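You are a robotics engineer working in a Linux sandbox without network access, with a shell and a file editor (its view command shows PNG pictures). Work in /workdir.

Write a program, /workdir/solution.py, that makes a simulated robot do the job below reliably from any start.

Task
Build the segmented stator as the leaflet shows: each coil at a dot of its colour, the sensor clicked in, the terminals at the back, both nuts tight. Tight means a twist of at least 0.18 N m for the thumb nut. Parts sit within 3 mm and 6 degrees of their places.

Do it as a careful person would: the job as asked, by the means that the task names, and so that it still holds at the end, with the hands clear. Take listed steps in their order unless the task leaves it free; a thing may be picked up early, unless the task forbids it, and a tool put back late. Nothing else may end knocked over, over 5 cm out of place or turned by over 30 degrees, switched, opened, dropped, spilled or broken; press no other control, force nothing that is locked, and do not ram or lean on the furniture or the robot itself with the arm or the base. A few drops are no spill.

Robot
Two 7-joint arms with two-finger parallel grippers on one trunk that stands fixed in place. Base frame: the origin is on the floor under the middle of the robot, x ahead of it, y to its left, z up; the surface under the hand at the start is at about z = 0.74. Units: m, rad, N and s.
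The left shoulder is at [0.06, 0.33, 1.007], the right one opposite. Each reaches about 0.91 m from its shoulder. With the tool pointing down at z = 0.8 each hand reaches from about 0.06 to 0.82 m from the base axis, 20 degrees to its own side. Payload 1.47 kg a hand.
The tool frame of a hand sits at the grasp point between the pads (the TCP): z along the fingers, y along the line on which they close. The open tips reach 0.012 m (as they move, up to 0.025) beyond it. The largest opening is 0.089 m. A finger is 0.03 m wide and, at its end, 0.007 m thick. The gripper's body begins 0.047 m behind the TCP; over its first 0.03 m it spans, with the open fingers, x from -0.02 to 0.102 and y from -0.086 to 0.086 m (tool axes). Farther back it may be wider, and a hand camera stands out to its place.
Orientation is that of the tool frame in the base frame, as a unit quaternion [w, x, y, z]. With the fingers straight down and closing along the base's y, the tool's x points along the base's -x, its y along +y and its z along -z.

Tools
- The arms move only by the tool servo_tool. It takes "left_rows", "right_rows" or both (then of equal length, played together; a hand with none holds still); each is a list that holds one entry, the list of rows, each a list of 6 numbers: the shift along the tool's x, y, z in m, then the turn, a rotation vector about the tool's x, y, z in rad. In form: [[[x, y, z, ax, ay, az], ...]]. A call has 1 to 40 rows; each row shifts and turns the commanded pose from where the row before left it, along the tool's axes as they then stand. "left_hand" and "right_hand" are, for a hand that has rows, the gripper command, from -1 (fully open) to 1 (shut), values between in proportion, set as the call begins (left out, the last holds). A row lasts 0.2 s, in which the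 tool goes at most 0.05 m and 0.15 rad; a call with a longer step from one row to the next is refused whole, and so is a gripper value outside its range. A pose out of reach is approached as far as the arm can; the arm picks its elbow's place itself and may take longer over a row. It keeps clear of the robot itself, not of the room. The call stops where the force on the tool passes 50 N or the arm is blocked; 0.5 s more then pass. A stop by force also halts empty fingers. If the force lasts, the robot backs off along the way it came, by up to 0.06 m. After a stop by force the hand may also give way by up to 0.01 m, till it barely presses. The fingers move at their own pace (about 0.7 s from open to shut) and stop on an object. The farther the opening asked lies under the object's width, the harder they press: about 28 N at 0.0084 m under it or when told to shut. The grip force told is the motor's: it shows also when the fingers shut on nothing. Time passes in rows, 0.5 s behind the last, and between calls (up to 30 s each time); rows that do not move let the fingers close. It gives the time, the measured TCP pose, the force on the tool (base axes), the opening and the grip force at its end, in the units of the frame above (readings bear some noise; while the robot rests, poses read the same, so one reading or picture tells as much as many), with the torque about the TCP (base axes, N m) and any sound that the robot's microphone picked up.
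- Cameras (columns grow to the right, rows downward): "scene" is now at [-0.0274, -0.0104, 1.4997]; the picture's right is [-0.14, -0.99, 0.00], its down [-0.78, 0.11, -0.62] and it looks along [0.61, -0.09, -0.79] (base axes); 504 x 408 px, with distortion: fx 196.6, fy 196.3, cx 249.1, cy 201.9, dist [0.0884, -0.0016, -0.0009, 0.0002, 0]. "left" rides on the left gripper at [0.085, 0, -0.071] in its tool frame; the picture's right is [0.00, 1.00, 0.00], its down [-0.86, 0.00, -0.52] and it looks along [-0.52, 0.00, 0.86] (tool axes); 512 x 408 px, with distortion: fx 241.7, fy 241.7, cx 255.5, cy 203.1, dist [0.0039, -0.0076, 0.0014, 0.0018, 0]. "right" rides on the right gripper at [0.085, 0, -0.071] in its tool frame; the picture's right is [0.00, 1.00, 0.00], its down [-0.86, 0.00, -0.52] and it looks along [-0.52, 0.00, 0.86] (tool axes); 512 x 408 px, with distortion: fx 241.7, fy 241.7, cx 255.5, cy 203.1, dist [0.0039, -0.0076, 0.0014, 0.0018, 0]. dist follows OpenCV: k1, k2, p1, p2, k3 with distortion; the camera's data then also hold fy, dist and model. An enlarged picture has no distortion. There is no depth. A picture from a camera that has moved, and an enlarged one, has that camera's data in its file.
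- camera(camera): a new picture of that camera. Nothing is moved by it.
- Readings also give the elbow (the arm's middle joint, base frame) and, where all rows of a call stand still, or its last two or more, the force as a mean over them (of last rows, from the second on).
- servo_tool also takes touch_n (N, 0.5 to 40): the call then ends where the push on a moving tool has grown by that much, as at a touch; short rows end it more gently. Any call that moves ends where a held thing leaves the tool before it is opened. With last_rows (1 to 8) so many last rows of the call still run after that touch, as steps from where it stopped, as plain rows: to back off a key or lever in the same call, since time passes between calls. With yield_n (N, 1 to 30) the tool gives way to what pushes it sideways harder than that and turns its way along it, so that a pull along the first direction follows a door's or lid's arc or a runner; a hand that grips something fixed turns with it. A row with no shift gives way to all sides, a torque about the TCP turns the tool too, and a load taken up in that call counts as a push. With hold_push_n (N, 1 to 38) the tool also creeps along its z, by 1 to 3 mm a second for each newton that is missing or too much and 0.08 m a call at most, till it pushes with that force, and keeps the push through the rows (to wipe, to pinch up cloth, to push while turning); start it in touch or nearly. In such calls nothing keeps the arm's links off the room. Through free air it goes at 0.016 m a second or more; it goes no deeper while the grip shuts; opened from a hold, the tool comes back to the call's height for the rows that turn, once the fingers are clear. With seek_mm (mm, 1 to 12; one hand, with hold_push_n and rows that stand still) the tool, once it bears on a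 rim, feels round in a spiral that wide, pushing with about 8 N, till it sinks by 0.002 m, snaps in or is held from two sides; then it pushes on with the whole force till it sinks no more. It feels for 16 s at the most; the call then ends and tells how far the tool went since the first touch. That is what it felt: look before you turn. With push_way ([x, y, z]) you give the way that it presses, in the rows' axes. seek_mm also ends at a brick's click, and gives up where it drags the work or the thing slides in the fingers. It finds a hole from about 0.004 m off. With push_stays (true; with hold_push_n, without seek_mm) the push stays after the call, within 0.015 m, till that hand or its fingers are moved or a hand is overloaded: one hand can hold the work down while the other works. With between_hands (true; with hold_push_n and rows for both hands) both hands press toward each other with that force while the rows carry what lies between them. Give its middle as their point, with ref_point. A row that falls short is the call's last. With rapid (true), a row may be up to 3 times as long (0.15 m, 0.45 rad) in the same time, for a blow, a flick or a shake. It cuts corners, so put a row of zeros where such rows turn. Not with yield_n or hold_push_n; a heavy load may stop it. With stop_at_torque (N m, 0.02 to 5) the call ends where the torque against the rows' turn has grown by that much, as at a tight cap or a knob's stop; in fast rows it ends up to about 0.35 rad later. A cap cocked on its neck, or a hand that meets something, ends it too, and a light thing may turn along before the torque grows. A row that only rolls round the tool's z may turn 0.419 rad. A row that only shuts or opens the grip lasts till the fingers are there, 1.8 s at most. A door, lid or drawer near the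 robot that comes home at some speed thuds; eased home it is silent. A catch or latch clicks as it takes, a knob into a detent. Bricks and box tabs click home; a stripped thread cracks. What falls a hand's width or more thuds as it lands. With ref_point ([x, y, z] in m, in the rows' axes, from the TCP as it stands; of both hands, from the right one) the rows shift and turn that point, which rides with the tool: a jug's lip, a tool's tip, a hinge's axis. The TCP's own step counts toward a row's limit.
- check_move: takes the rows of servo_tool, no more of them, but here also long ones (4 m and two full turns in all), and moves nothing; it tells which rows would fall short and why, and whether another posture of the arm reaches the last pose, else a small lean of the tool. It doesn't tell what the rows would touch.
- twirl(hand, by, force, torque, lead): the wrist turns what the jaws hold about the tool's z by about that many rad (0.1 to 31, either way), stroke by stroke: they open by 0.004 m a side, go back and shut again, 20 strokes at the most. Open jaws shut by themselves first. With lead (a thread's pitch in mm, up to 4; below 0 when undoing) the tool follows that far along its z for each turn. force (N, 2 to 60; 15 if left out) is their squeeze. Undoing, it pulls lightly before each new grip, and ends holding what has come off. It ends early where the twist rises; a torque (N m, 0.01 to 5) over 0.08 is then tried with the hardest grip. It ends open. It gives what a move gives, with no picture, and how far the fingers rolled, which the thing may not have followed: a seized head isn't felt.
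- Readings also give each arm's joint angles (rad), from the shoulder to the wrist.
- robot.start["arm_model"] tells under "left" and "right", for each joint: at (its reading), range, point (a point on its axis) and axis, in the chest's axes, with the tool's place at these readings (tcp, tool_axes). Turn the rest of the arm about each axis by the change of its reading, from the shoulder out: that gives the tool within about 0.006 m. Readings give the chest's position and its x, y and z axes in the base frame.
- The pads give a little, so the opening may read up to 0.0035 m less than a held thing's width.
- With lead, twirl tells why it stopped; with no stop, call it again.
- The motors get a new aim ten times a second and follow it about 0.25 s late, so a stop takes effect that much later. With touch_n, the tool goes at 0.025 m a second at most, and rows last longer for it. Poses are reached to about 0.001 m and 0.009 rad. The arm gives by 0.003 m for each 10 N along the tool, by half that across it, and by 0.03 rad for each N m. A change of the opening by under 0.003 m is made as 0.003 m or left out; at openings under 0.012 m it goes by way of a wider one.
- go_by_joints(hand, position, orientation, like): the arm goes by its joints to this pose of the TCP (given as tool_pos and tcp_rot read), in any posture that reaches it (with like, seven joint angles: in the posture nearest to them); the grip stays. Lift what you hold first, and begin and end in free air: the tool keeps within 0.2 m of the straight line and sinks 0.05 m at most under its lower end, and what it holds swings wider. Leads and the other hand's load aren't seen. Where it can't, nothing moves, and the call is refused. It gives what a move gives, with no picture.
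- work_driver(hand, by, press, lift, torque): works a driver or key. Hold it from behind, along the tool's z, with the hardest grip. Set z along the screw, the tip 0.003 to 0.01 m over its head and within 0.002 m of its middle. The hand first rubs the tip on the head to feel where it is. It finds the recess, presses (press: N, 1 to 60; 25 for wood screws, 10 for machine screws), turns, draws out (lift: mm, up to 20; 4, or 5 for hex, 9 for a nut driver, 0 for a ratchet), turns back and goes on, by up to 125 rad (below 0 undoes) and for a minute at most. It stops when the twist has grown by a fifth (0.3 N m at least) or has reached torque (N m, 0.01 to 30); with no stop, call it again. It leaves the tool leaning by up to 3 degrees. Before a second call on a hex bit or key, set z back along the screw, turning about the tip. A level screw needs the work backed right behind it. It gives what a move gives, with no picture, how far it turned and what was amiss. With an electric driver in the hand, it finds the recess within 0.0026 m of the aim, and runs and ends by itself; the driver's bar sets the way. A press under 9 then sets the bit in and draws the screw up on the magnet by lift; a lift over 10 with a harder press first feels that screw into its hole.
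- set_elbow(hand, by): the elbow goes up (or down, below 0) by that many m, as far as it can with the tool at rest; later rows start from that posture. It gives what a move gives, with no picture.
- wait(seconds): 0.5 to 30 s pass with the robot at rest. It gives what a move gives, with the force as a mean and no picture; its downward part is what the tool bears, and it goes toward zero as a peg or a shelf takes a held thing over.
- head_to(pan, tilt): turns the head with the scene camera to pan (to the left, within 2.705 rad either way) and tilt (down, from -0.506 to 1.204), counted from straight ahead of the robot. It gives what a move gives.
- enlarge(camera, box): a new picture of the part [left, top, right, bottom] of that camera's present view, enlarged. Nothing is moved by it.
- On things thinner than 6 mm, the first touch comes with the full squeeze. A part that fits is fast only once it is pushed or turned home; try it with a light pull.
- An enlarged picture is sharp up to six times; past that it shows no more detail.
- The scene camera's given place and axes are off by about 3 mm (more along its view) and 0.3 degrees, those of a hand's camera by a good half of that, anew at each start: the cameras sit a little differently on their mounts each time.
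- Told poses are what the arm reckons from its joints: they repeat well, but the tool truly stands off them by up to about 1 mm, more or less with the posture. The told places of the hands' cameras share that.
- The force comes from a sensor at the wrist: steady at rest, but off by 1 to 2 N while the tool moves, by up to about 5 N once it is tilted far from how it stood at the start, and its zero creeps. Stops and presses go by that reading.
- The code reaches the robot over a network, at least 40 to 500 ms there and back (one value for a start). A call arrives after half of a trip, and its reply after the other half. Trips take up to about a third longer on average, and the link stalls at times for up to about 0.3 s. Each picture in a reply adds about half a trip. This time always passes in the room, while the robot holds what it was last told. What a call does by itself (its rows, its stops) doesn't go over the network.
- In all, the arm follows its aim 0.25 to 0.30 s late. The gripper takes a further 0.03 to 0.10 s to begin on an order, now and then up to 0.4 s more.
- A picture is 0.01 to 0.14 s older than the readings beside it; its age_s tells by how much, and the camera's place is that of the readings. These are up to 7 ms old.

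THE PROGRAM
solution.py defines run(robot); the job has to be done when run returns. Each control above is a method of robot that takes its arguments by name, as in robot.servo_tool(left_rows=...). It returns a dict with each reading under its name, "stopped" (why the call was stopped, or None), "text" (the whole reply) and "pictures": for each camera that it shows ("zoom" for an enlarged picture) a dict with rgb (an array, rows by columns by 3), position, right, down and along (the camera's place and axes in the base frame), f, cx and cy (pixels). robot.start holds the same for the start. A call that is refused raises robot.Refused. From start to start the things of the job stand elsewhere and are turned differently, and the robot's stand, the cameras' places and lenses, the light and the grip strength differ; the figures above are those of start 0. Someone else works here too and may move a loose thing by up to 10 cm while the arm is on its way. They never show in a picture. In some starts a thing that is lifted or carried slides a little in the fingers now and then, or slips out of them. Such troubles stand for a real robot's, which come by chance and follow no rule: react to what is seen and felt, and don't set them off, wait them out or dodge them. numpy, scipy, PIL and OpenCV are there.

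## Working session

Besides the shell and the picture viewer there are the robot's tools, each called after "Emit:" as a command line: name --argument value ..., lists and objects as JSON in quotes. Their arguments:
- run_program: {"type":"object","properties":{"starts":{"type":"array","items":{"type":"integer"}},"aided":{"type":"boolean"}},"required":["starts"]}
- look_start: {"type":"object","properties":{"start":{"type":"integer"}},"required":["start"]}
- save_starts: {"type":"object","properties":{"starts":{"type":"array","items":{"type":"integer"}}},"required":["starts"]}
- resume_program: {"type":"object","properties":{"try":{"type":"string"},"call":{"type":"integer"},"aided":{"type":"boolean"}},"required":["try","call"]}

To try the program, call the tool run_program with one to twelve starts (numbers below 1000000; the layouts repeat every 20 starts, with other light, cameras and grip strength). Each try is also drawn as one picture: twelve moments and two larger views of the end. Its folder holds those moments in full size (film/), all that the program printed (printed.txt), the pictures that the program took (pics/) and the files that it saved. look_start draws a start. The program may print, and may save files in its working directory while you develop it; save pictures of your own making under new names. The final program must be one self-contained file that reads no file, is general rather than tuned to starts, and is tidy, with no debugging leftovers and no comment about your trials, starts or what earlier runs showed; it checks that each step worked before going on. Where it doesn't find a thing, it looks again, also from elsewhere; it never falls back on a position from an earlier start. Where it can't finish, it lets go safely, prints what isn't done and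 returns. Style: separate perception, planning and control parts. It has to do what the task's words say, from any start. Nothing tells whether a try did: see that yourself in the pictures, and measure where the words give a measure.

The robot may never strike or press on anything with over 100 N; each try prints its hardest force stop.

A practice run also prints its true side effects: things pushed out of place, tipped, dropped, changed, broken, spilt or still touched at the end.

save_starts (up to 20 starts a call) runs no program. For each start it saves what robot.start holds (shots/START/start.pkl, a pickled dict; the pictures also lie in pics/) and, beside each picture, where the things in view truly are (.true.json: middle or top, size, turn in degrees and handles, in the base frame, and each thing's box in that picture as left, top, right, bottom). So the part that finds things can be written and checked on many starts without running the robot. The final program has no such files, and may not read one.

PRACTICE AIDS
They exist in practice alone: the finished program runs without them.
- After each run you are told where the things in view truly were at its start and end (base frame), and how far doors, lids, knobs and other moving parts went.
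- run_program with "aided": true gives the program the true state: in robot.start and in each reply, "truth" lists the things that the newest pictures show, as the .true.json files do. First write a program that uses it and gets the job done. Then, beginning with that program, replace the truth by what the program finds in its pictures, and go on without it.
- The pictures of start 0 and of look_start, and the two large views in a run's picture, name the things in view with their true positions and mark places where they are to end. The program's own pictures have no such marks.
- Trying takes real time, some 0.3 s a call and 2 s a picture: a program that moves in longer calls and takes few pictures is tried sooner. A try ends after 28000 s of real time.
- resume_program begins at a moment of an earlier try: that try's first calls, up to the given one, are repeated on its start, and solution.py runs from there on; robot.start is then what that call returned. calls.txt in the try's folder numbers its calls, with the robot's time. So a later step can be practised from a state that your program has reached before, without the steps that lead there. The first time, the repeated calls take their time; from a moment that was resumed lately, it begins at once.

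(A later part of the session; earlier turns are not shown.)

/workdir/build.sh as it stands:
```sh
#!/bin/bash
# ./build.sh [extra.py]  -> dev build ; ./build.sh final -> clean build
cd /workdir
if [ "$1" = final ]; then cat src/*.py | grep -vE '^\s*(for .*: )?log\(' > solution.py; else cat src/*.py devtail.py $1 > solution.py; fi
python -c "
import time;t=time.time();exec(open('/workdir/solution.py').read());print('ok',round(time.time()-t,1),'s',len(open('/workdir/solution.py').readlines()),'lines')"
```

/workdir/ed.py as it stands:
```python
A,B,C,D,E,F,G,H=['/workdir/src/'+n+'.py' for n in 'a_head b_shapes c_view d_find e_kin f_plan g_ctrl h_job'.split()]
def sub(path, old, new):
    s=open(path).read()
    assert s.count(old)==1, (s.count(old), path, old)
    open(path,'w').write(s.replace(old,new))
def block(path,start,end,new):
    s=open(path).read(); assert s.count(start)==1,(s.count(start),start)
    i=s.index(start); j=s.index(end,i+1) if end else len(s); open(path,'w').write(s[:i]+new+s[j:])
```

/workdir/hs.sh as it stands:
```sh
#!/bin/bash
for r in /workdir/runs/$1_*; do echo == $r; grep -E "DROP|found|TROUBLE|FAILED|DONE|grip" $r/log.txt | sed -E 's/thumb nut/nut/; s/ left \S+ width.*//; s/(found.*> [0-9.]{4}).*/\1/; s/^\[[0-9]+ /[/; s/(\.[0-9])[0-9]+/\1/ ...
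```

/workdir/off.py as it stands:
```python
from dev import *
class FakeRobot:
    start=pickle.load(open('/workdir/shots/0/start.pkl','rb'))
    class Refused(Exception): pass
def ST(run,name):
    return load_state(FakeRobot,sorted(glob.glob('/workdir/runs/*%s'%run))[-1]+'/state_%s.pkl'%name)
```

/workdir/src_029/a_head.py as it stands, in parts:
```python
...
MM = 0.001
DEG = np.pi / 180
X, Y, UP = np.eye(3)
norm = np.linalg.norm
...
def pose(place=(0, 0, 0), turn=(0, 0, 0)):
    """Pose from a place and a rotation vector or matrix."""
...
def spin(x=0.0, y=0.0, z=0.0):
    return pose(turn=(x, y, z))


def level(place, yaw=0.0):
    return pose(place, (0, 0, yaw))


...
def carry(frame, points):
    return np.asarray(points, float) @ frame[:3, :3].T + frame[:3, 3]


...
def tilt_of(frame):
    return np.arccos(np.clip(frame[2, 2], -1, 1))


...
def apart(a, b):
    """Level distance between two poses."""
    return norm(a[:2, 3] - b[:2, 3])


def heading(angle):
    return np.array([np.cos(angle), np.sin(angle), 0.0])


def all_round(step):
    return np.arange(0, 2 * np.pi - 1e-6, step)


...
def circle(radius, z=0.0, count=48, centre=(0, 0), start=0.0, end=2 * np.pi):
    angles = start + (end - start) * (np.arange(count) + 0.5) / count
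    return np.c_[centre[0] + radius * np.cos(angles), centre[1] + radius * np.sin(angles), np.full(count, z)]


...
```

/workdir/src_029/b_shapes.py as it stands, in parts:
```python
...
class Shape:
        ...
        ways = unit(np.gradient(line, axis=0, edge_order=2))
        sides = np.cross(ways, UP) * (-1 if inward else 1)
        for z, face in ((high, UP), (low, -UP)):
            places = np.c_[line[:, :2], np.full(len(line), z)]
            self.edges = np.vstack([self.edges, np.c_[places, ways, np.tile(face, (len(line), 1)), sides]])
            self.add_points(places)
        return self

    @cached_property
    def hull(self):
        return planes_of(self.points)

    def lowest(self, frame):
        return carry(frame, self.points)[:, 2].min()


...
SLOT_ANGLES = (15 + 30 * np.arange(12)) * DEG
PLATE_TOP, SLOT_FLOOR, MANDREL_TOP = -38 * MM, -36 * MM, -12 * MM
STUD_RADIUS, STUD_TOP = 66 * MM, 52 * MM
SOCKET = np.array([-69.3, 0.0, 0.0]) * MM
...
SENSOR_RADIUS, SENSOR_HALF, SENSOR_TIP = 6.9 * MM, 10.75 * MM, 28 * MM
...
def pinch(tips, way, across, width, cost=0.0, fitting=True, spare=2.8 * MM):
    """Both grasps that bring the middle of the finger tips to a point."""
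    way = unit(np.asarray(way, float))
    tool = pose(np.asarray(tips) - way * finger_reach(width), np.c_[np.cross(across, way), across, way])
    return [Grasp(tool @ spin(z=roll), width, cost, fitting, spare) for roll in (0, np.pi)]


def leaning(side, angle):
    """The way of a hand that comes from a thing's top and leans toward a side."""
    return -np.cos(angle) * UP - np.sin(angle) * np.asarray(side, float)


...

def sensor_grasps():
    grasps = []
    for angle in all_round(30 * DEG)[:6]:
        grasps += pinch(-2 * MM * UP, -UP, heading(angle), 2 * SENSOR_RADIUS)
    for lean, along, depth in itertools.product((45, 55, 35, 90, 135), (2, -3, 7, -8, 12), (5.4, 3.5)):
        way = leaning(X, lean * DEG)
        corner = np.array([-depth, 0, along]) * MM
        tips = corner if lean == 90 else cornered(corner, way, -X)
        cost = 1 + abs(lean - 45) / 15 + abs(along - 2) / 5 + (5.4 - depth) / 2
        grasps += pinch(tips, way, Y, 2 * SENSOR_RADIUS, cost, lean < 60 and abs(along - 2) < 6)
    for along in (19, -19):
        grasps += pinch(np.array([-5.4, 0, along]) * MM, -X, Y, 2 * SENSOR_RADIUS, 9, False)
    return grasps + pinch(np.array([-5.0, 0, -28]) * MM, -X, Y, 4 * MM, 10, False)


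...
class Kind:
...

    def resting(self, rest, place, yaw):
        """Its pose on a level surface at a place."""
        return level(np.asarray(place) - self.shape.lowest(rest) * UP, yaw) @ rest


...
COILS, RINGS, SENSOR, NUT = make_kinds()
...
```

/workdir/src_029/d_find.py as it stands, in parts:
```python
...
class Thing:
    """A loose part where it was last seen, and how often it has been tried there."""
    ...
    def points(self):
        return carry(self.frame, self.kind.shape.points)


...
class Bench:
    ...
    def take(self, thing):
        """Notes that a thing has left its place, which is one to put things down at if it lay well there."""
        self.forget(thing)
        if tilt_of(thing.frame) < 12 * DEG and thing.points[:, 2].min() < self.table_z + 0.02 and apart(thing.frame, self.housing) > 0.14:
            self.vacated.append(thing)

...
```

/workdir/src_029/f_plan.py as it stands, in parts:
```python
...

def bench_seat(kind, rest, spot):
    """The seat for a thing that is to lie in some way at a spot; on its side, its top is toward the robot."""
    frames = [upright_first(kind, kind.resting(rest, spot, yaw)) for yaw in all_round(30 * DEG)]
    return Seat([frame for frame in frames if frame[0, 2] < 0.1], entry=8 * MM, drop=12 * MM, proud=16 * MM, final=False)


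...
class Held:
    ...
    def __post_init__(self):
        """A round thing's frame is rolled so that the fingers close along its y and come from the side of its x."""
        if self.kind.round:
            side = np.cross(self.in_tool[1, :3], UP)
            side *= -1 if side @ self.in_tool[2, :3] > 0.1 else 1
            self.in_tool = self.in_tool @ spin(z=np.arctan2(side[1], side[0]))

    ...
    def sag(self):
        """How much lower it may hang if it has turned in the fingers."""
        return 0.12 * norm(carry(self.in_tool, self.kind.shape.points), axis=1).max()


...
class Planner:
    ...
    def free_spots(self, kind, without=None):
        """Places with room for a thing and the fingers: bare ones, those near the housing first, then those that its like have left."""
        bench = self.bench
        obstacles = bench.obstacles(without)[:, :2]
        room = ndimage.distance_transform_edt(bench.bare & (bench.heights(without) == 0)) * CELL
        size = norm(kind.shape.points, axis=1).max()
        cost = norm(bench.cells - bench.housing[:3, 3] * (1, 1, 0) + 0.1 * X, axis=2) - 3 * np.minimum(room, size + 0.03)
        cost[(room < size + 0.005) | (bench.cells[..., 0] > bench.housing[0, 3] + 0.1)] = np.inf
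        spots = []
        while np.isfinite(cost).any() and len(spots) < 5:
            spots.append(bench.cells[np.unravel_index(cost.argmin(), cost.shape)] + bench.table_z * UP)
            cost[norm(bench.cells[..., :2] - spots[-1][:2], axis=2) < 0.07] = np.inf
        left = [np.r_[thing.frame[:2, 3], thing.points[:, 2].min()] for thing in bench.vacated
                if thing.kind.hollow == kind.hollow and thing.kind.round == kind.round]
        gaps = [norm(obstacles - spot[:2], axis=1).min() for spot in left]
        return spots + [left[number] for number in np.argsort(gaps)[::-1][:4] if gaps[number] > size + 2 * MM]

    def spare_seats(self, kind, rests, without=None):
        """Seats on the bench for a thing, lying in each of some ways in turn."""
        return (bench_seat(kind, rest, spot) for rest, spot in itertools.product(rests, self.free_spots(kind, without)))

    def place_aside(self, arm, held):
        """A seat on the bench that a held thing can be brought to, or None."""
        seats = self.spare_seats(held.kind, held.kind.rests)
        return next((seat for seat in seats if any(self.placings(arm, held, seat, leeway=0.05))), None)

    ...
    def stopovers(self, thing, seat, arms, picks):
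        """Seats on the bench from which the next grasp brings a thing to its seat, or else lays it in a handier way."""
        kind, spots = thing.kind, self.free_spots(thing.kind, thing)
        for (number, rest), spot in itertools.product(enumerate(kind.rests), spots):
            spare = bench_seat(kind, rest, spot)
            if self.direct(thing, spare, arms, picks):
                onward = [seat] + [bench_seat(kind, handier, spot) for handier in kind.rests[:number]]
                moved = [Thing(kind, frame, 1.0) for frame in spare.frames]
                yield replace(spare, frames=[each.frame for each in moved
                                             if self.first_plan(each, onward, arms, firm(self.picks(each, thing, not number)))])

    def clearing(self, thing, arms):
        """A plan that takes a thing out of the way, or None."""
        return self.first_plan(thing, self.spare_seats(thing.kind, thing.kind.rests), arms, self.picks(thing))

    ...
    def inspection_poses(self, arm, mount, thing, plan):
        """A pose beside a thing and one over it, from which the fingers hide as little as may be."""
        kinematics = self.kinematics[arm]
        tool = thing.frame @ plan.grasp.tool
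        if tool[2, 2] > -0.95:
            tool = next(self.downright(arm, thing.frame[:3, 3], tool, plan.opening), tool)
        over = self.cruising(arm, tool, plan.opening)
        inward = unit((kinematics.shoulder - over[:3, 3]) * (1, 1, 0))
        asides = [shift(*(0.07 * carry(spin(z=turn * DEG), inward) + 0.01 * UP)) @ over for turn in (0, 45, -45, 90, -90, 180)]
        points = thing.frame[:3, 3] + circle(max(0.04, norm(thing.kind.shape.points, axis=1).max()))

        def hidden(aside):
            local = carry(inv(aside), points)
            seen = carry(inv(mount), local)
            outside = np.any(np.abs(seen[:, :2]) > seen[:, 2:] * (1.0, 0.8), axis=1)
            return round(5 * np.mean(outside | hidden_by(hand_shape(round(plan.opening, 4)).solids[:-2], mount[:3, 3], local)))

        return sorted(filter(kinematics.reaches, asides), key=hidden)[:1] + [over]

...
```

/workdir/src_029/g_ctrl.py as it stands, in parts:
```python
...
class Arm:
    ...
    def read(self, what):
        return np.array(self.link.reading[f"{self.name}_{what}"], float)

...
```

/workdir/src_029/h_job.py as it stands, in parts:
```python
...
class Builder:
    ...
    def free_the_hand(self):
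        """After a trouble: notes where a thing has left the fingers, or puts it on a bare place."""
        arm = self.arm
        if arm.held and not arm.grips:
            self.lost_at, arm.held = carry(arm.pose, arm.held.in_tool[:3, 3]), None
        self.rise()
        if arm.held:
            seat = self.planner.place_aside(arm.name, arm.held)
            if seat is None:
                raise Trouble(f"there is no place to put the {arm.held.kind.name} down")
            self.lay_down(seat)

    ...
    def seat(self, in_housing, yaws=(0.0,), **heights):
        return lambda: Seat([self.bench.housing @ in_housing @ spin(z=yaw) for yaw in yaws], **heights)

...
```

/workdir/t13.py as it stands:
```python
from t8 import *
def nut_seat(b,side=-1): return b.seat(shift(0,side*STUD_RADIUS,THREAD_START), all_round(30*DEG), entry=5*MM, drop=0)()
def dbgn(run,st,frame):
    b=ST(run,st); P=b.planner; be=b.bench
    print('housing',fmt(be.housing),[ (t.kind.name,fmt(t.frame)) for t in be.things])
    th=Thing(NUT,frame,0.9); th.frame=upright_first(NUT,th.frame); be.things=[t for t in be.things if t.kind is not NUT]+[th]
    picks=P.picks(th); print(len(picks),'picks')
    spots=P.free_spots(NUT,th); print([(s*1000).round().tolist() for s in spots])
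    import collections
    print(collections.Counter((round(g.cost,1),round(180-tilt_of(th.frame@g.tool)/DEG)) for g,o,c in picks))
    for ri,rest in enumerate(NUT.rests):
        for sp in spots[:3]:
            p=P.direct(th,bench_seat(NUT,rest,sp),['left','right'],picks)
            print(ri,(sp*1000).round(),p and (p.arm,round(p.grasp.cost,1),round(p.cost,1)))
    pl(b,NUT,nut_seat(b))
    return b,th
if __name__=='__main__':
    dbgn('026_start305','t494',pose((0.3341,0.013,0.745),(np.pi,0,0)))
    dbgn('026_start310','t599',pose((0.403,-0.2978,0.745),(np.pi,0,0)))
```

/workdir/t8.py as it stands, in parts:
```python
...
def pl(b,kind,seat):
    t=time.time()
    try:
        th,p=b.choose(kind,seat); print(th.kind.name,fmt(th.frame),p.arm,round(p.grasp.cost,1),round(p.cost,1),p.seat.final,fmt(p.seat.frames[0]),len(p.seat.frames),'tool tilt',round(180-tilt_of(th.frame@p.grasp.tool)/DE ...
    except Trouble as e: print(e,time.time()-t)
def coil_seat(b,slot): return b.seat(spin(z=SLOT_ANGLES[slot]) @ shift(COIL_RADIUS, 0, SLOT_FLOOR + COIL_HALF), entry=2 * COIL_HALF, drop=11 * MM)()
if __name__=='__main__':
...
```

```bash
cd /workdir; python - <<'E'
from ed import *
sub(B,"PLATE_TOP, SLOT_FLOOR, MANDREL_TOP = -38 * MM, -36 * MM, -12 * MM","PLATE_TOP, MANDREL_TOP = -36 * MM, -12 * MM")
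import re
for f in (B,H,'/workdir/t8.py'):
    s=open(f).read().replace('SLOT_FLOOR','PLATE_TOP'); open(f,'w').write(s)
sub(B,'''def sensor_grasps():
    grasps = []
    for angle in all_round(30 * DEG)[:6]:
        grasps += pinch(-2 * MM * UP, -UP, heading(angle), 2 * SENSOR_RADIUS)
''','''def sensor_grasps():
    """From the top to fit it, from the pin's end if it stands on its head, and from the side that is up if it lies."""
    grasps = []
    for angle, lean in itertools.product(all_round(30 * DEG), (135, 180)):
        way = leaning(heading(angle), lean * DEG)
        grasps += pinch(-2 * MM * UP, way, heading(angle + np.pi / 2), 2 * SENSOR_RADIUS, 9, False)
    for angle in all_round(30 * DEG)[:6]:
        grasps += pinch(-2 * MM * UP, -UP, heading(angle), 2 * SENSOR_RADIUS)
''')
sub(B,'''    def resting(self, rest, place, yaw):''','''    @cached_property
    def size(self):
        return norm(self.shape.points, axis=1).max()

    def resting(self, rest, place, yaw):''')
sub(F,"return 0.12 * norm(carry(self.in_tool, self.kind.shape.points), axis=1).max()","return 0.12 * norm(carry(self.in_tool, self.kind.shape.points), axis=1).max()")
sub(F,'''        size = norm(kind.shape.points, axis=1).max()
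        cost = norm(bench.cells - bench.housing[:3, 3] * (1, 1, 0) + 0.1 * X, axis=2) - 3 * np.minimum(room, size + 0.03)
        cost[(room < size + 0.005)''','''        cost = norm(bench.cells - bench.housing[:3, 3] * (1, 1, 0) + 0.1 * X, axis=2) - 3 * np.minimum(room, kind.size + 0.03)
        cost[(room < kind.size + 0.005)''')
sub(F,"if gaps[number] > size + 2 * MM]","if gaps[number] > kind.size + 2 * MM]")
sub(F,"circle(max(0.04, norm(thing.kind.shape.points, axis=1).max()))","circle(max(0.04, thing.kind.size))")
sub(D,'''        if tilt_of(thing.frame) < 12 * DEG and thing.points[:, 2].min() < self.table_z + 0.02 and apart(thing.frame, self.housing) > 0.14:
''','''        level_and_low = tilt_of(thing.frame) * thing.kind.size < 3 * MM and thing.points[:, 2].min() < self.table_z + 0.02
        if level_and_low and apart(thing.frame, self.housing) > 0.14:
''')
sub(F,'''            side = np.cross(self.in_tool[1, :3], UP)
            side *= -1 if side @ self.in_tool[2, :3] > 0.1 else 1
''','''            side = -self.in_tool[2, :2]
            side = side if norm(side) > 0.2 else np.cross(self.in_tool[1, :3], UP)
''')
sub(F,'''"""A round thing's frame is rolled so that the fingers close along its y and come from the side of its x."""''','''"""A round thing's frame is rolled so that the fingers come from the side of its x, or else close along its y."""''')
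sub(F,'''    def spare_seats(self, kind, rests, without=None):
        """Seats on the bench for a thing, lying in each of some ways in turn."""
        return (bench_seat(kind, rest, spot) for rest, spot in itertools.product(rests, self.free_spots(kind, without)))

    def place_aside(self, arm, held):
        """A seat on the bench that a held thing can be brought to, or None."""
        seats = self.spare_seats(held.kind, held.kind.rests)
''','''    def spare_seats(self, kind, frame):
        """Seats on the bench for a thing that is at a pose, the handiest first."""
        return (bench_seat(kind, rest, spot) for rest, spot in itertools.product(ways_to_lie(kind, frame), self.free_spots(kind)))

    def place_aside(self, arm, tool, held):
        """A seat on the bench that a held thing can be brought to, or None."""
        seats = self.spare_seats(held.kind, tool @ held.in_tool)
''')
sub(F,'''def bench_seat(kind, rest, spot):''','''def ways_to_lie(kind, frame):
    """The turns in which a thing may be put down: its usual ones, and failing those the one that it has."""
    return kind.rests + [pose(turn=frame[:3, :3])]


def bench_seat(kind, rest, spot):''')
sub(F,"in itertools.product(enumerate(kind.rests), spots):","in itertools.product(enumerate(ways_to_lie(kind, thing.frame)), spots):")
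sub(F,"self.spare_seats(thing.kind, thing.kind.rests), arms","self.spare_seats(thing.kind, thing.frame), arms")
sub(H,"self.planner.place_aside(arm.name, arm.held)","self.planner.place_aside(arm.name, arm.aim, arm.held)")
E
cat > t19.py <<'E'
from t13 import *
def sensor_seat(b): return b.seat(level(SOCKET + SENSOR_HALF * UP), all_round(30 * DEG), entry=SENSOR_TIP - SENSOR_HALF, drop=6 * MM, proud=8 * MM)()
if __name__=='__main__':
  for st in ('t663','t772'):
    b=ST('029_start115',st); be=b.bench
    be.things=[t for t in be.things if t.kind is not SENSOR]+[Thing(SENSOR,pose((0.352,-0.007,0.751),(np.pi,0,0)),0.9)]
    pl(b,SENSOR,sensor_seat(b))
  rng=np.random.default_rng(0)
  for i in range(8):
    b=ST('029_start115','sensor'); be=b.bench
    xy=be.housing[:2,3]+(rng.uniform(-0.2,-0.1),rng.uniform(-0.15,0.15))
    be.things=[t for t in be.things if t.kind is not SENSOR]+[Thing(SENSOR,pose((*xy,0.751),(np.pi,0,0))@spin(z=rng.uniform(0,6)),0.9)]
    pl(b,SENSOR,sensor_seat(b))
E
python t19.py; python t13.py | grep -E "^thumb|no hand"; ./hs.sh 029 | awk '/start113/{p=1} /start115/{p=0} p' | grep -B6 -m1 "no place"
```

```text
sensor <[352.0, -7.0, 751.0] y0.0 t180.0> left 9 10.7 False <[370.0, -160.0, 747.0] y0.0 t90.0> 7 tool tilt 45 8.8 s
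sensor <[352.0, -7.0, 751.0] y0.0 t180.0> left 9 9.6 False <[270.0, -50.0, 747.0] y0.0 t90.0> 7 tool tilt 45 8.4 s
sensor <[359.1, -178.9, 751.0] y0.0 t180.0> left 9 10.5 False <[370.0, -165.0, 747.0] y0.0 t90.0> 7 tool tilt 45 8.7 s
sensor <[297.0, -15.8, 751.0] y0.0 t180.0> left 9 10.5 False <[370.0, -165.0, 747.0] y0.0 t90.0> 7 tool tilt 45 8.2 s
sensor <[356.1, -40.9, 751.0] y0.0 t180.0> left 9 10.5 False <[370.0, -165.0, 747.0] y0.0 t90.0> 7 tool tilt 45 7.8 s
sensor <[388.9, -15.0, 751.0] y0.0 t180.0> left 9 10.5 False <[370.0, -165.0, 747.0] y0.0 t90.0> 7 tool tilt 45 6.6 s
sensor <[381.1, -249.7, 751.0] y0.0 t180.0> left 9 11.2 False <[370.0, -165.0, 747.0] y0.0 t90.0> 7 tool tilt 45 6.7 s
sensor <[313.0, -0.8, 751.0] y0.0 t180.0> left 9 10.5 False <[370.0, -165.0, 747.0] y0.0 t90.0> 7 tool tilt 45 8.1 s
sensor <[325.4, -133.0, 751.0] y0.0 t180.0> left 9 11.2 False <[370.0, -165.0, 747.0] y0.0 t90.0> 7 tool tilt 45 7.3 s
sensor <[307.8, -58.6, 751.0] y0.0 t180.0> left 9 10.5 False <[370.0, -165.0, 747.0] y0.0 t90.0> 7 tool tilt 45 9.4 s
thumb nut <[334.1, 13.0, 745.0] y0.0 t180.0> right 8 9.1 False <[330.0, -60.0, 753.0] y0.0 t65.0> 7 tool tilt 70 3.2 s
thumb nut <[403.0, -297.8, 745.0] y0.0 t180.0> right 8 9.1 False <[425.0, -160.0, 753.7] y0.0 t65.0> 7 tool tilt 70 3.1 s
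[c87 v32] found nut <[396, -52, 751] y60 t0> 0.9
[c96 v34] grip nut left 1.0 1.6
[c98 v34] DROP nut 3 10 <[447, -22, 866] y49 t2>
[c117 v42] found nut <[464, -34, 765] y-19 t91> 0.6
[c127 v44] grip nut left 10 12.3
[c128 v44] TROUBLE the nut can't be put in place as it is held
[c128 v44] TROUBLE there is no place to put the nut down
```

```bash
cd /workdir; ./build.sh; cp -r src src_030; cat sm.py
```

```text
ok 0.7 s 2376 lines
import sys,re,glob,numpy as np
for run in sys.argv[1:]:
  for d in sorted(glob.glob('/workdir/runs/%s*'%run)):
    try: L=open(d+'/log.txt').read().splitlines()
    except FileNotFoundError: continue
    print('==',d.split('/')[-1],L[-1][:22]); step=''; nputs=0; out=[]
    for l in L:
        h,_,t=l.partition('] '); w=t.split()
        if not w or not h.startswith('['): continue
        n=[float(x) for x in re.findall(r'-?\d+\.?\d*',t)]
        if w[0]=='STATE':
            if nputs>1: print('  ',step,'puts',nputs)
            step=w[1]; nputs=0
        elif w[0]=='put': nputs+=1
        elif w[0] in('TROUBLE','found','DROP','FAILED'): print('  ',h+']',step,t[:150])
        elif w[0]=='cal' and n[-1]!=None and float(re.search(r'\] (\S+) \[\d+,',t).group(1))>0.3: print('  ',t[:200])
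        elif w[0]=='held' and (n[0]<0.55 or max(map(abs,n[1:4]))>2.2 or max(map(abs,n[4:7]))>2.5): print('  ',h+']',step,t.split(' [')[0],n[1:8])
        elif w[0]=='seen' and float(t.split('> ')[1].split()[0])<0.62: print('  ',h+']',step,t[:110])
        elif w[0]=='seated' and (n[0]<0.55 or max(map(abs,n[1:4]))>2): print('  ',h+']',t[:110])
        elif w[0]=='press' and abs(n[0])>0.9: print('  ',h+']',step,t[:60])
        elif w[0]=='nut': out.append(t[4:])
    if nputs>1: print('  ',step,'puts',nputs)
    if out: print('   nuts:',' | '.join(out))
    T=open(d+'/texts.txt').read(); print('   heard:',re.findall(r'heard: (.*)',T))
```

Emit:
run_program --starts '[402,408,409,411,413,415,416,417,418,419]'

```text
start 402: the program ran to its end; ended at 1093 s after 479 calls; force stops 0; side effects: none; picture: runs/030_start402/film.png
truly, at the start (base frame, m): red coil segment middle [0.412, 0.385, 0.77], turned -7.0 degrees; red coil segment middle [0.405, 0.328, 0.77], turned -4.0 degrees; yellow coil segment middle [0.467, 0.378, 0.77], turned -10.0 degrees; yellow coil segment middle [0.46, 0.321, 0.77], turned -7.0 degrees; blue coil segment middle [0.523, 0.372, 0.77], turned -13.0 degrees; blue coil segment middle [0.516, 0.314, 0.77], turned -10.0 degrees; red coil segment middle [0.398, 0.27, 0.77], turned -1.0 degrees; red coil segment middle [0.391, 0.213, 0.77], turned 2.0 degrees; yellow coil segment middle [0.453, 0.263, 0.77], turned -4.0 degrees; yellow coil segment middle [0.446, 0.206, 0.77], turned -1.0 degrees; blue coil segment middle [0.509, 0.257, 0.77], turned -7.0 degrees; blue coil segment middle [0.502, 0.199, 0.77], turned -4.0 degrees; black bus ring middle [0.428, -0.241, 0.756], turned -93.0 degrees; red bus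 ring middle [0.405, -0.504, 0.762], turned -136.0 degrees; yellow bus ring middle [0.681, -0.222, 0.763], turned -13.0 degrees; blue bus ring middle [0.632, -0.464, 0.763], turned -25.0 degrees
truly, at the end (base frame, m): red coil segment middle [0.624, -0.038, 0.778], turned -45.0 degrees; red coil segment middle [0.606, -0.049, 0.778], turned -74.0 degrees; yellow coil segment middle [0.634, -0.021, 0.778], turned -15.0 degrees; yellow coil segment middle [0.556, -0.02, 0.778], turned -166.0 degrees; blue coil segment middle [0.585, -0.049, 0.778], turned -105.0 degrees; blue coil segment middle [0.567, -0.038, 0.778], turned -135.0 degrees; red coil segment middle [0.567, 0.019, 0.778], turned 135.0 degrees; red coil segment middle [0.585, 0.029, 0.778], turned 105.0 degrees; yellow coil segment middle [0.557, 0.001, 0.778], turned 165.0 degrees; yellow coil segment middle [0.634, 0.001, 0.778], turned 15.0 degrees; blue coil segment middle [0.606, 0.028, 0.778], turned 75.0 degrees; blue coil segment middle [0.624, 0.018, 0.778], turned 44.0 degrees; black bus ring middle [0.596, -0.01, 0.806], turned 90.0 degrees; red bus ring middle [0.6, -0.01, 0.823], turned -90.0 degrees; yellow bus ring middle [0.605, -0.009, 0.828], turned -90.0 degrees; blue bus ring middle [0.6, -0.009, 0.833], turned -90.0 degrees
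The stator is built.

start 408: the program ran to its end; ended at 81 s after 39 calls; force stops 0; side effects: none; picture: runs/030_start408/film.png
truly, at the start (base frame, m): red coil segment middle [0.247, 0.151, 0.77], turned 4.0 degrees; red coil segment middle [0.251, 0.093, 0.77], turned 7.0 degrees; yellow coil segment middle [0.303, 0.155, 0.77], turned 1.0 degrees; yellow coil segment middle [0.307, 0.097, 0.77], turned 4.0 degrees; blue coil segment middle [0.359, 0.16, 0.77], turned -2.0 degrees; blue coil segment middle [0.363, 0.102, 0.77], turned 1.0 degrees; red coil segment middle [0.256, 0.035, 0.77], turned 10.0 degrees; red coil segment middle [0.261, -0.023, 0.77], turned 13.0 degrees; yellow coil segment middle [0.312, 0.04, 0.77], turned 7.0 degrees; yellow coil segment middle [0.316, -0.018, 0.77], turned 10.0 degrees; blue coil segment middle [0.368, 0.044, 0.77], turned 4.0 degrees; blue coil segment middle [0.372, -0.014, 0.77], turned 7.0 degrees; black bus ring middle [0.323, -0.452, 0.756], turned -94.0 degrees; red bus ring middle [0.316, -0.632, 0.768], turned -94.0 degrees; yellow bus ring middle [0.534, -0.451, 0.767], turned 162.0 degrees; blue bus ring middle [0.5, -0.742, 0.762], turned 110.0 degrees
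truly, at the end (base frame, m): red coil segment middle [0.247, 0.151, 0.77], turned 4.0 degrees; red coil segment middle [0.251, 0.093, 0.77], turned 7.0 degrees; yellow coil segment middle [0.303, 0.155, 0.77], turned 1.0 degrees; yellow coil segment middle [0.307, 0.097, 0.77], turned 4.0 degrees; blue coil segment middle [0.359, 0.16, 0.77], turned -2.0 degrees; blue coil segment middle [0.363, 0.102, 0.77], turned 1.0 degrees; red coil segment middle [0.256, 0.035, 0.77], turned 10.0 degrees; red coil segment middle [0.261, -0.023, 0.77], turned 13.0 degrees; yellow coil segment middle [0.312, 0.04, 0.77], turned 7.0 degrees; yellow coil segment middle [0.316, -0.018, 0.77], turned 10.0 degrees; blue coil segment middle [0.368, 0.044, 0.77], turned 4.0 degrees; blue coil segment middle [0.372, -0.014, 0.77], turned 7.0 degrees; black bus ring middle [0.323, -0.452, 0.756], turned -94.0 degrees; red bus ring middle [0.316, -0.632, 0.768], turned -94.0 degrees; yellow bus ring middle [0.534, -0.451, 0.767], turned 162.0 degrees; blue bus ring middle [0.5, -0.742, 0.762], turned 110.0 degrees
Stopped: the housing was not found.
Not done: the whole stator.

start 409: the program ran to its end; ended at 2281 s after 945 calls; force stops 0; side effects: none; picture: runs/030_start409/film.png
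truly, at the start (base frame, m): red coil segment middle [0.322, 0.236, 0.77], turned 1.0 degrees; red coil segment middle [0.324, 0.178, 0.77], turned 4.0 degrees; yellow coil segment middle [0.378, 0.237, 0.77], turned -2.0 degrees; yellow coil segment middle [0.38, 0.179, 0.77], turned 1.0 degrees; blue coil segment middle [0.434, 0.239, 0.77], turned -5.0 degrees; blue coil segment middle [0.436, 0.181, 0.77], turned -2.0 degrees; red coil segment middle [0.325, 0.12, 0.77], turned 7.0 degrees; red coil segment middle [0.326, 0.062, 0.77], turned 10.0 degrees; yellow coil segment middle [0.381, 0.121, 0.77], turned 4.0 degrees; yellow coil segment middle [0.382, 0.063, 0.77], turned 7.0 degrees; blue coil segment middle [0.437, 0.123, 0.77], turned 1.0 degrees; blue coil segment middle [0.438, 0.065, 0.77], turned 4.0 degrees; black bus ring middle [0.387, -0.318, 0.756], turned -95.0 degrees; red bus ring middle [0.338, -0.543, 0.766], turned 91.0 degrees; yellow bus ring middle [0.597, -0.39, 0.764], turned 90.0 degrees; blue bus ring middle [0.581, -0.578, 0.764], turned 120.0 degrees
truly, at the end (base frame, m): red coil segment middle [0.523, -0.138, 0.778], turned -45.0 degrees; red coil segment middle [0.505, -0.148, 0.778], turned -75.0 degrees; yellow coil segment middle [0.534, -0.12, 0.778], turned -15.0 degrees; yellow coil segment middle [0.457, -0.12, 0.778], turned -165.0 degrees; blue coil segment middle [0.485, -0.149, 0.778], turned -105.0 degrees; blue coil segment middle [0.505, -0.072, 0.778], turned 75.0 degrees; red coil segment middle [0.467, -0.081, 0.778], turned 135.0 degrees; red coil segment middle [0.484, -0.071, 0.778], turned 105.0 degrees; yellow coil segment middle [0.457, -0.099, 0.778], turned 165.0 degrees; yellow coil segment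 middle [0.534, -0.1, 0.778], turned 15.0 degrees; blue coil segment middle [0.523, -0.082, 0.778], turned 45.0 degrees; blue coil segment middle [0.467, -0.138, 0.778], turned -134.0 degrees; black bus ring middle [0.495, -0.11, 0.806], turned 90.0 degrees; red bus ring middle [0.499, -0.11, 0.823], turned -90.0 degrees; yellow bus ring middle [0.504, -0.11, 0.828], turned -90.0 degrees; blue bus ring middle [0.499, -0.11, 0.833], turned -90.0 degrees
Trying again: the red coil has left the fingers.
Trying again: the red coil is no longer where it was seen.
Trying again: the yellow coil has left the fingers.
Trying again: the blue coil has left the fingers.
Trying again: the blue coil can't be put in place as it is held.
Trying again: the blue coil can't be put in place as it is held.
Trying again: the blue coil has left the fingers.
Trying again: the fingers met something 3 mm over their place at the sensor.
Trying again: the sensor is no longer where it was seen.
Trying again: the fingers met something 6 mm over their place at the red ring.
Trying again: the fingers met something 1 mm over their place at the yellow ring.
Trying again: the fingers met something 3 mm over their place at the blue ring.
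Trying again: the fingers met something 4 mm over their place at the blue ring.
Trying again: the grey ring is no longer where it was seen.
Trying again: the grey ring is not seen between the fingers.
Trying again: the grey ring stops 15 mm short of its place.
The stator is built.

start 411: the program ran to its end; ended at 1075 s after 474 calls; force stops 0; side effects: none; picture: runs/030_start411/film.png
truly, at the start (base frame, m): red coil segment middle [0.246, 0.224, 0.77], turned 5.0 degrees; red coil segment middle [0.251, 0.166, 0.77], turned 8.0 degrees; yellow coil segment middle [0.302, 0.228, 0.77], turned 2.0 degrees; yellow coil segment middle [0.307, 0.171, 0.77], turned 5.0 degrees; blue coil segment middle [0.358, 0.233, 0.77], turned -1.0 degrees; blue coil segment middle [0.362, 0.175, 0.77], turned 2.0 degrees; red coil segment middle [0.255, 0.108, 0.77], turned 11.0 degrees; red coil segment middle [0.26, 0.05, 0.77], turned 14.0 degrees; yellow coil segment middle [0.311, 0.113, 0.77], turned 8.0 degrees; yellow coil segment middle [0.316, 0.055, 0.77], turned 11.0 degrees; blue coil segment middle [0.367, 0.117, 0.77], turned 5.0 degrees; blue coil segment middle [0.372, 0.059, 0.77], turned 8.0 degrees; black bus ring middle [0.344, -0.375, 0.756], turned -98.0 degrees; red bus ring middle [0.262, -0.595, 0.762], turned 137.0 degrees; yellow bus ring middle [0.528, -0.375, 0.768], turned -88.0 degrees; blue bus ring middle [0.544, -0.654, 0.763], turned 67.0 degrees
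truly, at the end (base frame, m): red coil segment middle [0.474, -0.189, 0.778], turned -45.0 degrees; red coil segment middle [0.456, -0.198, 0.778], turned -75.0 degrees; yellow coil segment middle [0.484, -0.17, 0.778], turned -15.0 degrees; yellow coil segment middle [0.407, -0.17, 0.778], turned -165.0 degrees; blue coil segment middle [0.435, -0.199, 0.778], turned -105.0 degrees; blue coil segment middle [0.417, -0.188, 0.778], turned -135.0 degrees; red coil segment middle [0.417, -0.132, 0.778], turned 135.0 degrees; red coil segment middle [0.435, -0.122, 0.778], turned 105.0 degrees; yellow coil segment middle [0.407, -0.15, 0.778], turned 165.0 degrees; yellow coil segment middle [0.484, -0.15, 0.778], turned 15.0 degrees; blue coil segment middle [0.456, -0.121, 0.778], turned 74.0 degrees; blue coil segment middle [0.474, -0.132, 0.778], turned 44.0 degrees; black bus ring middle [0.445, -0.16, 0.806], turned 90.0 degrees; red bus ring middle [0.45, -0.16, 0.823], turned -90.0 degrees; yellow bus ring middle [0.454, -0.16, 0.828], turned -90.0 degrees; blue bus ring middle [0.45, -0.161, 0.833], turned -90.0 degrees
The stator is built.

start 413: the program ran to its end; ended at 1277 s after 570 calls; force stops 0; side effects: none; picture: runs/030_start413/film.png
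truly, at the start (base frame, m): red coil segment middle [0.317, 0.231, 0.77], turned -10.0 degrees; red coil segment middle [0.307, 0.174, 0.77], turned -7.0 degrees; yellow coil segment middle [0.372, 0.222, 0.77], turned -13.0 degrees; yellow coil segment middle [0.363, 0.165, 0.77], turned -10.0 degrees; blue coil segment middle [0.427, 0.213, 0.77], turned -16.0 degrees; blue coil segment middle [0.418, 0.155, 0.77], turned -13.0 degrees; red coil segment middle [0.298, 0.117, 0.77], turned -4.0 degrees; red coil segment middle [0.288, 0.06, 0.77], turned -1.0 degrees; yellow coil segment middle [0.353, 0.107, 0.77], turned -7.0 degrees; yellow coil segment middle [0.343, 0.05, 0.77], turned -4.0 degrees; blue coil segment middle [0.408, 0.098, 0.77], turned -10.0 degrees; blue coil segment middle [0.399, 0.041, 0.77], turned -7.0 degrees; black bus ring middle [0.329, -0.321, 0.756], turned -88.0 degrees; red bus ring middle [0.296, -0.52, 0.766], turned 151.0 degrees; yellow bus ring middle [0.576, -0.329, 0.765], turned 9.0 degrees; blue bus ring middle [0.565, -0.576, 0.763], turned 124.0 degrees
truly, at the end (base frame, m): red coil segment middle [0.523, -0.139, 0.778], turned -46.0 degrees; red coil segment middle [0.506, -0.148, 0.778], turned -75.0 degrees; yellow coil segment middle [0.534, -0.12, 0.778], turned -15.0 degrees; yellow coil segment middle [0.457, -0.12, 0.778], turned -165.0 degrees; blue coil segment middle [0.485, -0.149, 0.778], turned -104.0 degrees; blue coil segment middle [0.467, -0.139, 0.778], turned -135.0 degrees; red coil segment middle [0.467, -0.082, 0.778], turned 135.0 degrees; red coil segment middle [0.484, -0.072, 0.778], turned 106.0 degrees; yellow coil segment middle [0.457, -0.1, 0.778], turned 165.0 degrees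; yellow coil segment middle [0.534, -0.099, 0.778], turned 16.0 degrees; blue coil segment middle [0.506, -0.072, 0.778], turned 75.0 degrees; blue coil segment middle [0.523, -0.082, 0.778], turned 45.0 degrees; black bus ring middle [0.496, -0.11, 0.806], turned -90.0 degrees; red bus ring middle [0.499, -0.11, 0.823], turned -90.0 degrees; yellow bus ring middle [0.504, -0.11, 0.828], turned -90.0 degrees; blue bus ring middle [0.499, -0.111, 0.833], turned -90.0 degrees
Trying again: the sensor is not felt in its socket.
Trying again: no hand has room to take the thumb nut.
The stator is built.

start 415: the program ran to its end; ended at 1144 s after 476 calls; force stops 0; side effects: none; picture: runs/030_start415/film.png
truly, at the start (base frame, m): red coil segment middle [0.317, 0.224, 0.77], turned -6.0 degrees; red coil segment middle [0.311, 0.167, 0.77], turned -3.0 degrees; yellow coil segment middle [0.372, 0.219, 0.77], turned -9.0 degrees; yellow coil segment middle [0.367, 0.161, 0.77], turned -6.0 degrees; blue coil segment middle [0.428, 0.213, 0.77], turned -12.0 degrees; blue coil segment middle [0.422, 0.155, 0.77], turned -9.0 degrees; red coil segment middle [0.305, 0.109, 0.77], turned 0.0 degrees; red coil segment middle [0.299, 0.051, 0.77], turned 3.0 degrees; yellow coil segment middle [0.361, 0.103, 0.77], turned -3.0 degrees; yellow coil segment middle [0.355, 0.046, 0.77], turned 0.0 degrees; blue coil segment middle [0.416, 0.098, 0.77], turned -6.0 degrees; blue coil segment middle [0.411, 0.04, 0.77], turned -3.0 degrees; black bus ring middle [0.338, -0.32, 0.756], turned -93.0 degrees; red bus ring middle [0.297, -0.545, 0.764], turned -72.0 degrees; yellow bus ring middle [0.608, -0.288, 0.762], turned -88.0 degrees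; blue bus ring middle [0.495, -0.554, 0.767], turned 78.0 degrees
truly, at the end (base frame, m): red coil segment middle [0.523, -0.138, 0.778], turned -45.0 degrees; red coil segment middle [0.506, -0.148, 0.778], turned -75.0 degrees; yellow coil segment middle [0.534, -0.12, 0.778], turned -15.0 degrees; yellow coil segment middle [0.456, -0.12, 0.778], turned -166.0 degrees; blue coil segment middle [0.485, -0.149, 0.778], turned -105.0 degrees; blue coil segment middle [0.467, -0.138, 0.778], turned -135.0 degrees; red coil segment middle [0.467, -0.082, 0.778], turned 135.0 degrees; red coil segment middle [0.485, -0.072, 0.778], turned 105.0 degrees; yellow coil segment middle [0.456, -0.1, 0.778], turned 165.0 degrees; yellow coil segment middle [0.534, -0.1, 0.778], turned 15.0 degrees; blue coil segment middle [0.506, -0.072, 0.778], turned 75.0 degrees; blue coil segment middle [0.524, -0.082, 0.778], turned 45.0 degrees; black bus ring middle [0.495, -0.11, 0.806], turned 90.0 degrees; red bus ring middle [0.499, -0.11, 0.823], turned -90.0 degrees; yellow bus ring middle [0.505, -0.109, 0.828], turned -90.0 degrees; blue bus ring middle [0.5, -0.109, 0.833], turned -90.0 degrees
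The stator is built.

start 416: the program ran to its end; ended at 1267 s after 537 calls; force stops 0; side effects: none; picture: runs/030_start416/film.png
truly, at the start (base frame, m): red coil segment middle [0.414, 0.333, 0.77], turned -9.0 degrees; red coil segment middle [0.405, 0.276, 0.77], turned -6.0 degrees; yellow coil segment middle [0.469, 0.325, 0.77], turned -12.0 degrees; yellow coil segment middle [0.461, 0.267, 0.77], turned -9.0 degrees; blue coil segment middle [0.525, 0.316, 0.77], turned -15.0 degrees; blue coil segment middle [0.516, 0.259, 0.77], turned -12.0 degrees; red coil segment middle [0.396, 0.219, 0.77], turned -3.0 degrees; red coil segment middle [0.388, 0.161, 0.77], turned 0.0 degrees; yellow coil segment middle [0.452, 0.21, 0.77], turned -6.0 degrees; yellow coil segment middle [0.443, 0.153, 0.77], turned -3.0 degrees; blue coil segment middle [0.507, 0.202, 0.77], turned -9.0 degrees; blue coil segment middle [0.498, 0.144, 0.77], turned -6.0 degrees; black bus ring middle [0.506, -0.307, 0.756], turned -80.0 degrees; red bus ring middle [0.535, -0.564, 0.763], turned 152.0 degrees; yellow bus ring middle [0.687, -0.306, 0.768], turned 106.0 degrees; blue bus ring middle [0.723, -0.528, 0.763], turned 2.0 degrees
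truly, at the end (base frame, m): red coil segment middle [0.624, -0.089, 0.778], turned -45.0 degrees; red coil segment middle [0.606, -0.098, 0.778], turned -76.0 degrees; yellow coil segment middle [0.633, -0.071, 0.778], turned -15.0 degrees; yellow coil segment middle [0.556, -0.07, 0.778], turned -167.0 degrees; blue coil segment middle [0.585, -0.099, 0.778], turned -105.0 degrees; blue coil segment middle [0.567, -0.088, 0.778], turned -136.0 degrees; red coil segment middle [0.567, -0.032, 0.778], turned 135.0 degrees; red coil segment middle [0.585, -0.022, 0.778], turned 105.0 degrees; yellow coil segment middle [0.557, -0.049, 0.778], turned 165.0 degrees; yellow coil segment middle [0.634, -0.05, 0.778], turned 15.0 degrees; blue coil segment middle [0.606, -0.021, 0.778], turned 75.0 degrees; blue coil segment middle [0.624, -0.032, 0.778], turned 45.0 degrees; black bus ring middle [0.594, -0.06, 0.806], turned -90.0 degrees; red bus ring middle [0.6, -0.061, 0.823], turned -90.0 degrees; yellow bus ring middle [0.604, -0.061, 0.828], turned -90.0 degrees; blue bus ring middle [0.599, -0.06, 0.833], turned -90.0 degrees
Trying again: the yellow coil has left the fingers.
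Trying again: the red ring has left the fingers.
Trying again: the blue ring has left the fingers.
The stator is built.

start 417: the program ran to its end; ended at 1607 s after 761 calls; force stops 0; side effects: sg sensor on the floor; picture: runs/030_start417/film.png
truly, at the start (base frame, m): red coil segment middle [0.421, 0.313, 0.77], turned -5.0 degrees; red coil segment middle [0.417, 0.255, 0.77], turned -2.0 degrees; yellow coil segment middle [0.477, 0.309, 0.77], turned -8.0 degrees; yellow coil segment middle [0.472, 0.251, 0.77], turned -5.0 degrees; blue coil segment middle [0.533, 0.304, 0.77], turned -11.0 degrees; blue coil segment middle [0.528, 0.246, 0.77], turned -8.0 degrees; red coil segment middle [0.412, 0.198, 0.77], turned 1.0 degrees; red coil segment middle [0.407, 0.14, 0.77], turned 4.0 degrees; yellow coil segment middle [0.468, 0.193, 0.77], turned -2.0 degrees; yellow coil segment middle [0.463, 0.135, 0.77], turned 1.0 degrees; blue coil segment middle [0.524, 0.189, 0.77], turned -5.0 degrees; blue coil segment middle [0.519, 0.131, 0.77], turned -2.0 degrees; black bus ring middle [0.435, -0.302, 0.756], turned -88.0 degrees; red bus ring middle [0.423, -0.506, 0.768], turned -164.0 degrees; yellow bus ring middle [0.624, -0.246, 0.766], turned -16.0 degrees; blue bus ring middle [0.673, -0.547, 0.763], turned 29.0 degrees
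truly, at the end (base frame, m): red coil segment middle [0.623, -0.088, 0.778], turned -45.0 degrees; red coil segment middle [0.606, -0.099, 0.778], turned -75.0 degrees; yellow coil segment middle [0.634, -0.07, 0.778], turned -16.0 degrees; yellow coil segment middle [0.556, -0.071, 0.778], turned -165.0 degrees; blue coil segment middle [0.585, -0.098, 0.778], turned -105.0 degrees; blue coil segment middle [0.567, -0.088, 0.778], turned -136.0 degrees; red coil segment middle [0.566, -0.031, 0.778], turned 135.0 degrees; red coil segment middle [0.584, -0.022, 0.778], turned 105.0 degrees; yellow coil segment middle [0.557, -0.049, 0.778], turned 165.0 degrees; yellow coil segment middle [0.634, -0.05, 0.778], turned 15.0 degrees; blue coil segment middle [0.606, -0.022, 0.778], turned 75.0 degrees; blue coil segment middle [0.624, -0.032, 0.778], turned 46.0 degrees; black bus ring middle [0.435, -0.302, 0.756], turned -88.0 degrees; red bus ring middle [0.423, -0.506, 0.768], turned -164.0 degrees; yellow bus ring middle [0.624, -0.246, 0.766], turned -16.0 degrees; blue bus ring middle [0.673, -0.547, 0.763], turned 29.0 degrees
Trying again: the sensor is not felt in its socket.
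Trying again: no sensor was found.
Trying again: no sensor was found.
Trying again: no sensor was found.
Stopped: the sensor could not be fitted (the sensor is not felt in its socket, no sensor was found).
Not done: sensor, black ring, red ring, yellow ring, blue ring, grey ring, left thumb nut, right thumb nut, tightening the right nut, tightening the left nut, checking the right nut.

start 418: the program ran to its end; ended at 1330 s after 542 calls; force stops 0; side effects: none; picture: runs/030_start418/film.png
truly, at the start (base frame, m): red coil segment middle [0.321, 0.195, 0.77], turned 2.0 degrees; red coil segment middle [0.323, 0.137, 0.77], turned 5.0 degrees; yellow coil segment middle [0.377, 0.197, 0.77], turned -1.0 degrees; yellow coil segment middle [0.379, 0.139, 0.77], turned 2.0 degrees; blue coil segment middle [0.433, 0.198, 0.77], turned -4.0 degrees; blue coil segment middle [0.435, 0.141, 0.77], turned -1.0 degrees; red coil segment middle [0.324, 0.079, 0.77], turned 8.0 degrees; red coil segment middle [0.326, 0.021, 0.77], turned 11.0 degrees; yellow coil segment middle [0.38, 0.081, 0.77], turned 5.0 degrees; yellow coil segment middle [0.382, 0.023, 0.77], turned 8.0 degrees; blue coil segment middle [0.436, 0.083, 0.77], turned 2.0 degrees; blue coil segment middle [0.438, 0.025, 0.77], turned 5.0 degrees; black bus ring middle [0.338, -0.369, 0.756], turned -91.0 degrees; red bus ring middle [0.375, -0.621, 0.763], turned -149.0 degrees; yellow bus ring middle [0.516, -0.312, 0.768], turned -98.0 degrees; blue bus ring middle [0.598, -0.555, 0.764], turned 15.0 degrees
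truly, at the end (base frame, m): red coil segment middle [0.523, -0.188, 0.778], turned -46.0 degrees; red coil segment middle [0.505, -0.199, 0.778], turned -75.0 degrees; yellow coil segment middle [0.534, -0.17, 0.778], turned -15.0 degrees; yellow coil segment middle [0.456, -0.17, 0.778], turned -165.0 degrees; blue coil segment middle [0.485, -0.198, 0.778], turned -104.0 degrees; blue coil segment middle [0.467, -0.189, 0.778], turned -135.0 degrees; red coil segment middle [0.467, -0.131, 0.778], turned 135.0 degrees; red coil segment middle [0.484, -0.121, 0.778], turned 105.0 degrees; yellow coil segment middle [0.457, -0.149, 0.778], turned 165.0 degrees; yellow coil segment middle [0.534, -0.15, 0.778], turned 15.0 degrees; blue coil segment middle [0.506, -0.121, 0.778], turned 75.0 degrees; blue coil segment middle [0.523, -0.132, 0.778], turned 45.0 degrees; black bus ring middle [0.494, -0.16, 0.806], turned -90.0 degrees; red bus ring middle [0.5, -0.16, 0.823], turned -90.0 degrees; yellow bus ring middle [0.503, -0.16, 0.828], turned -90.0 degrees; blue bus ring middle [0.5, -0.159, 0.833], turned -90.0 degrees
Trying again: the sensor is not felt in its socket.
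The stator is built.

start 419: the program ran to its end; ended at 2056 s after 829 calls; force stops 0; side effects: none; picture: runs/030_start419/film.png
truly, at the start (base frame, m): red coil segment middle [0.425, 0.287, 0.77], turned -1.0 degrees; red coil segment middle [0.424, 0.229, 0.77], turned 2.0 degrees; yellow coil segment middle [0.481, 0.286, 0.77], turned -4.0 degrees; yellow coil segment middle [0.48, 0.228, 0.77], turned -1.0 degrees; blue coil segment middle [0.537, 0.285, 0.77], turned -7.0 degrees; blue coil segment middle [0.536, 0.227, 0.77], turned -4.0 degrees; red coil segment middle [0.423, 0.171, 0.77], turned 5.0 degrees; red coil segment middle [0.421, 0.113, 0.77], turned 8.0 degrees; yellow coil segment middle [0.479, 0.17, 0.77], turned 2.0 degrees; yellow coil segment middle [0.477, 0.112, 0.77], turned 5.0 degrees; blue coil segment middle [0.535, 0.169, 0.77], turned -1.0 degrees; blue coil segment middle [0.533, 0.111, 0.77], turned 2.0 degrees; black bus ring middle [0.488, -0.244, 0.756], turned -94.0 degrees; red bus ring middle [0.432, -0.463, 0.763], turned -21.0 degrees; yellow bus ring middle [0.689, -0.239, 0.768], turned 74.0 degrees; blue bus ring middle [0.666, -0.499, 0.765], turned -91.0 degrees
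truly, at the end (base frame, m): red coil segment middle [0.623, -0.088, 0.778], turned -46.0 degrees; red coil segment middle [0.605, -0.099, 0.778], turned -75.0 degrees; yellow coil segment middle [0.633, -0.071, 0.778], turned -15.0 degrees; yellow coil segment middle [0.557, -0.07, 0.778], turned -164.0 degrees; blue coil segment middle [0.585, -0.099, 0.778], turned -105.0 degrees; blue coil segment middle [0.567, -0.088, 0.778], turned -135.0 degrees; red coil segment middle [0.566, -0.032, 0.778], turned 135.0 degrees; red coil segment middle [0.584, -0.021, 0.778], turned 106.0 degrees; yellow coil segment middle [0.557, -0.049, 0.778], turned 165.0 degrees; yellow coil segment middle [0.634, -0.05, 0.778], turned 15.0 degrees; blue coil segment middle [0.606, -0.021, 0.778], turned 75.0 degrees; blue coil segment middle [0.624, -0.032, 0.778], turned 45.0 degrees; black bus ring middle [0.596, -0.06, 0.806], turned 90.0 degrees; red bus ring middle [0.601, -0.06, 0.823], turned -90.0 degrees; yellow bus ring middle [0.604, -0.059, 0.828], turned -90.0 degrees; blue bus ring middle [0.601, -0.059, 0.833], turned -90.0 degrees
Trying again: the sensor is not felt in its socket.
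Trying again: the sensor is not felt in its socket.
Trying again: the yellow ring has left the fingers.
Trying again: the thumb nut has left the fingers.
The stator is built.
```

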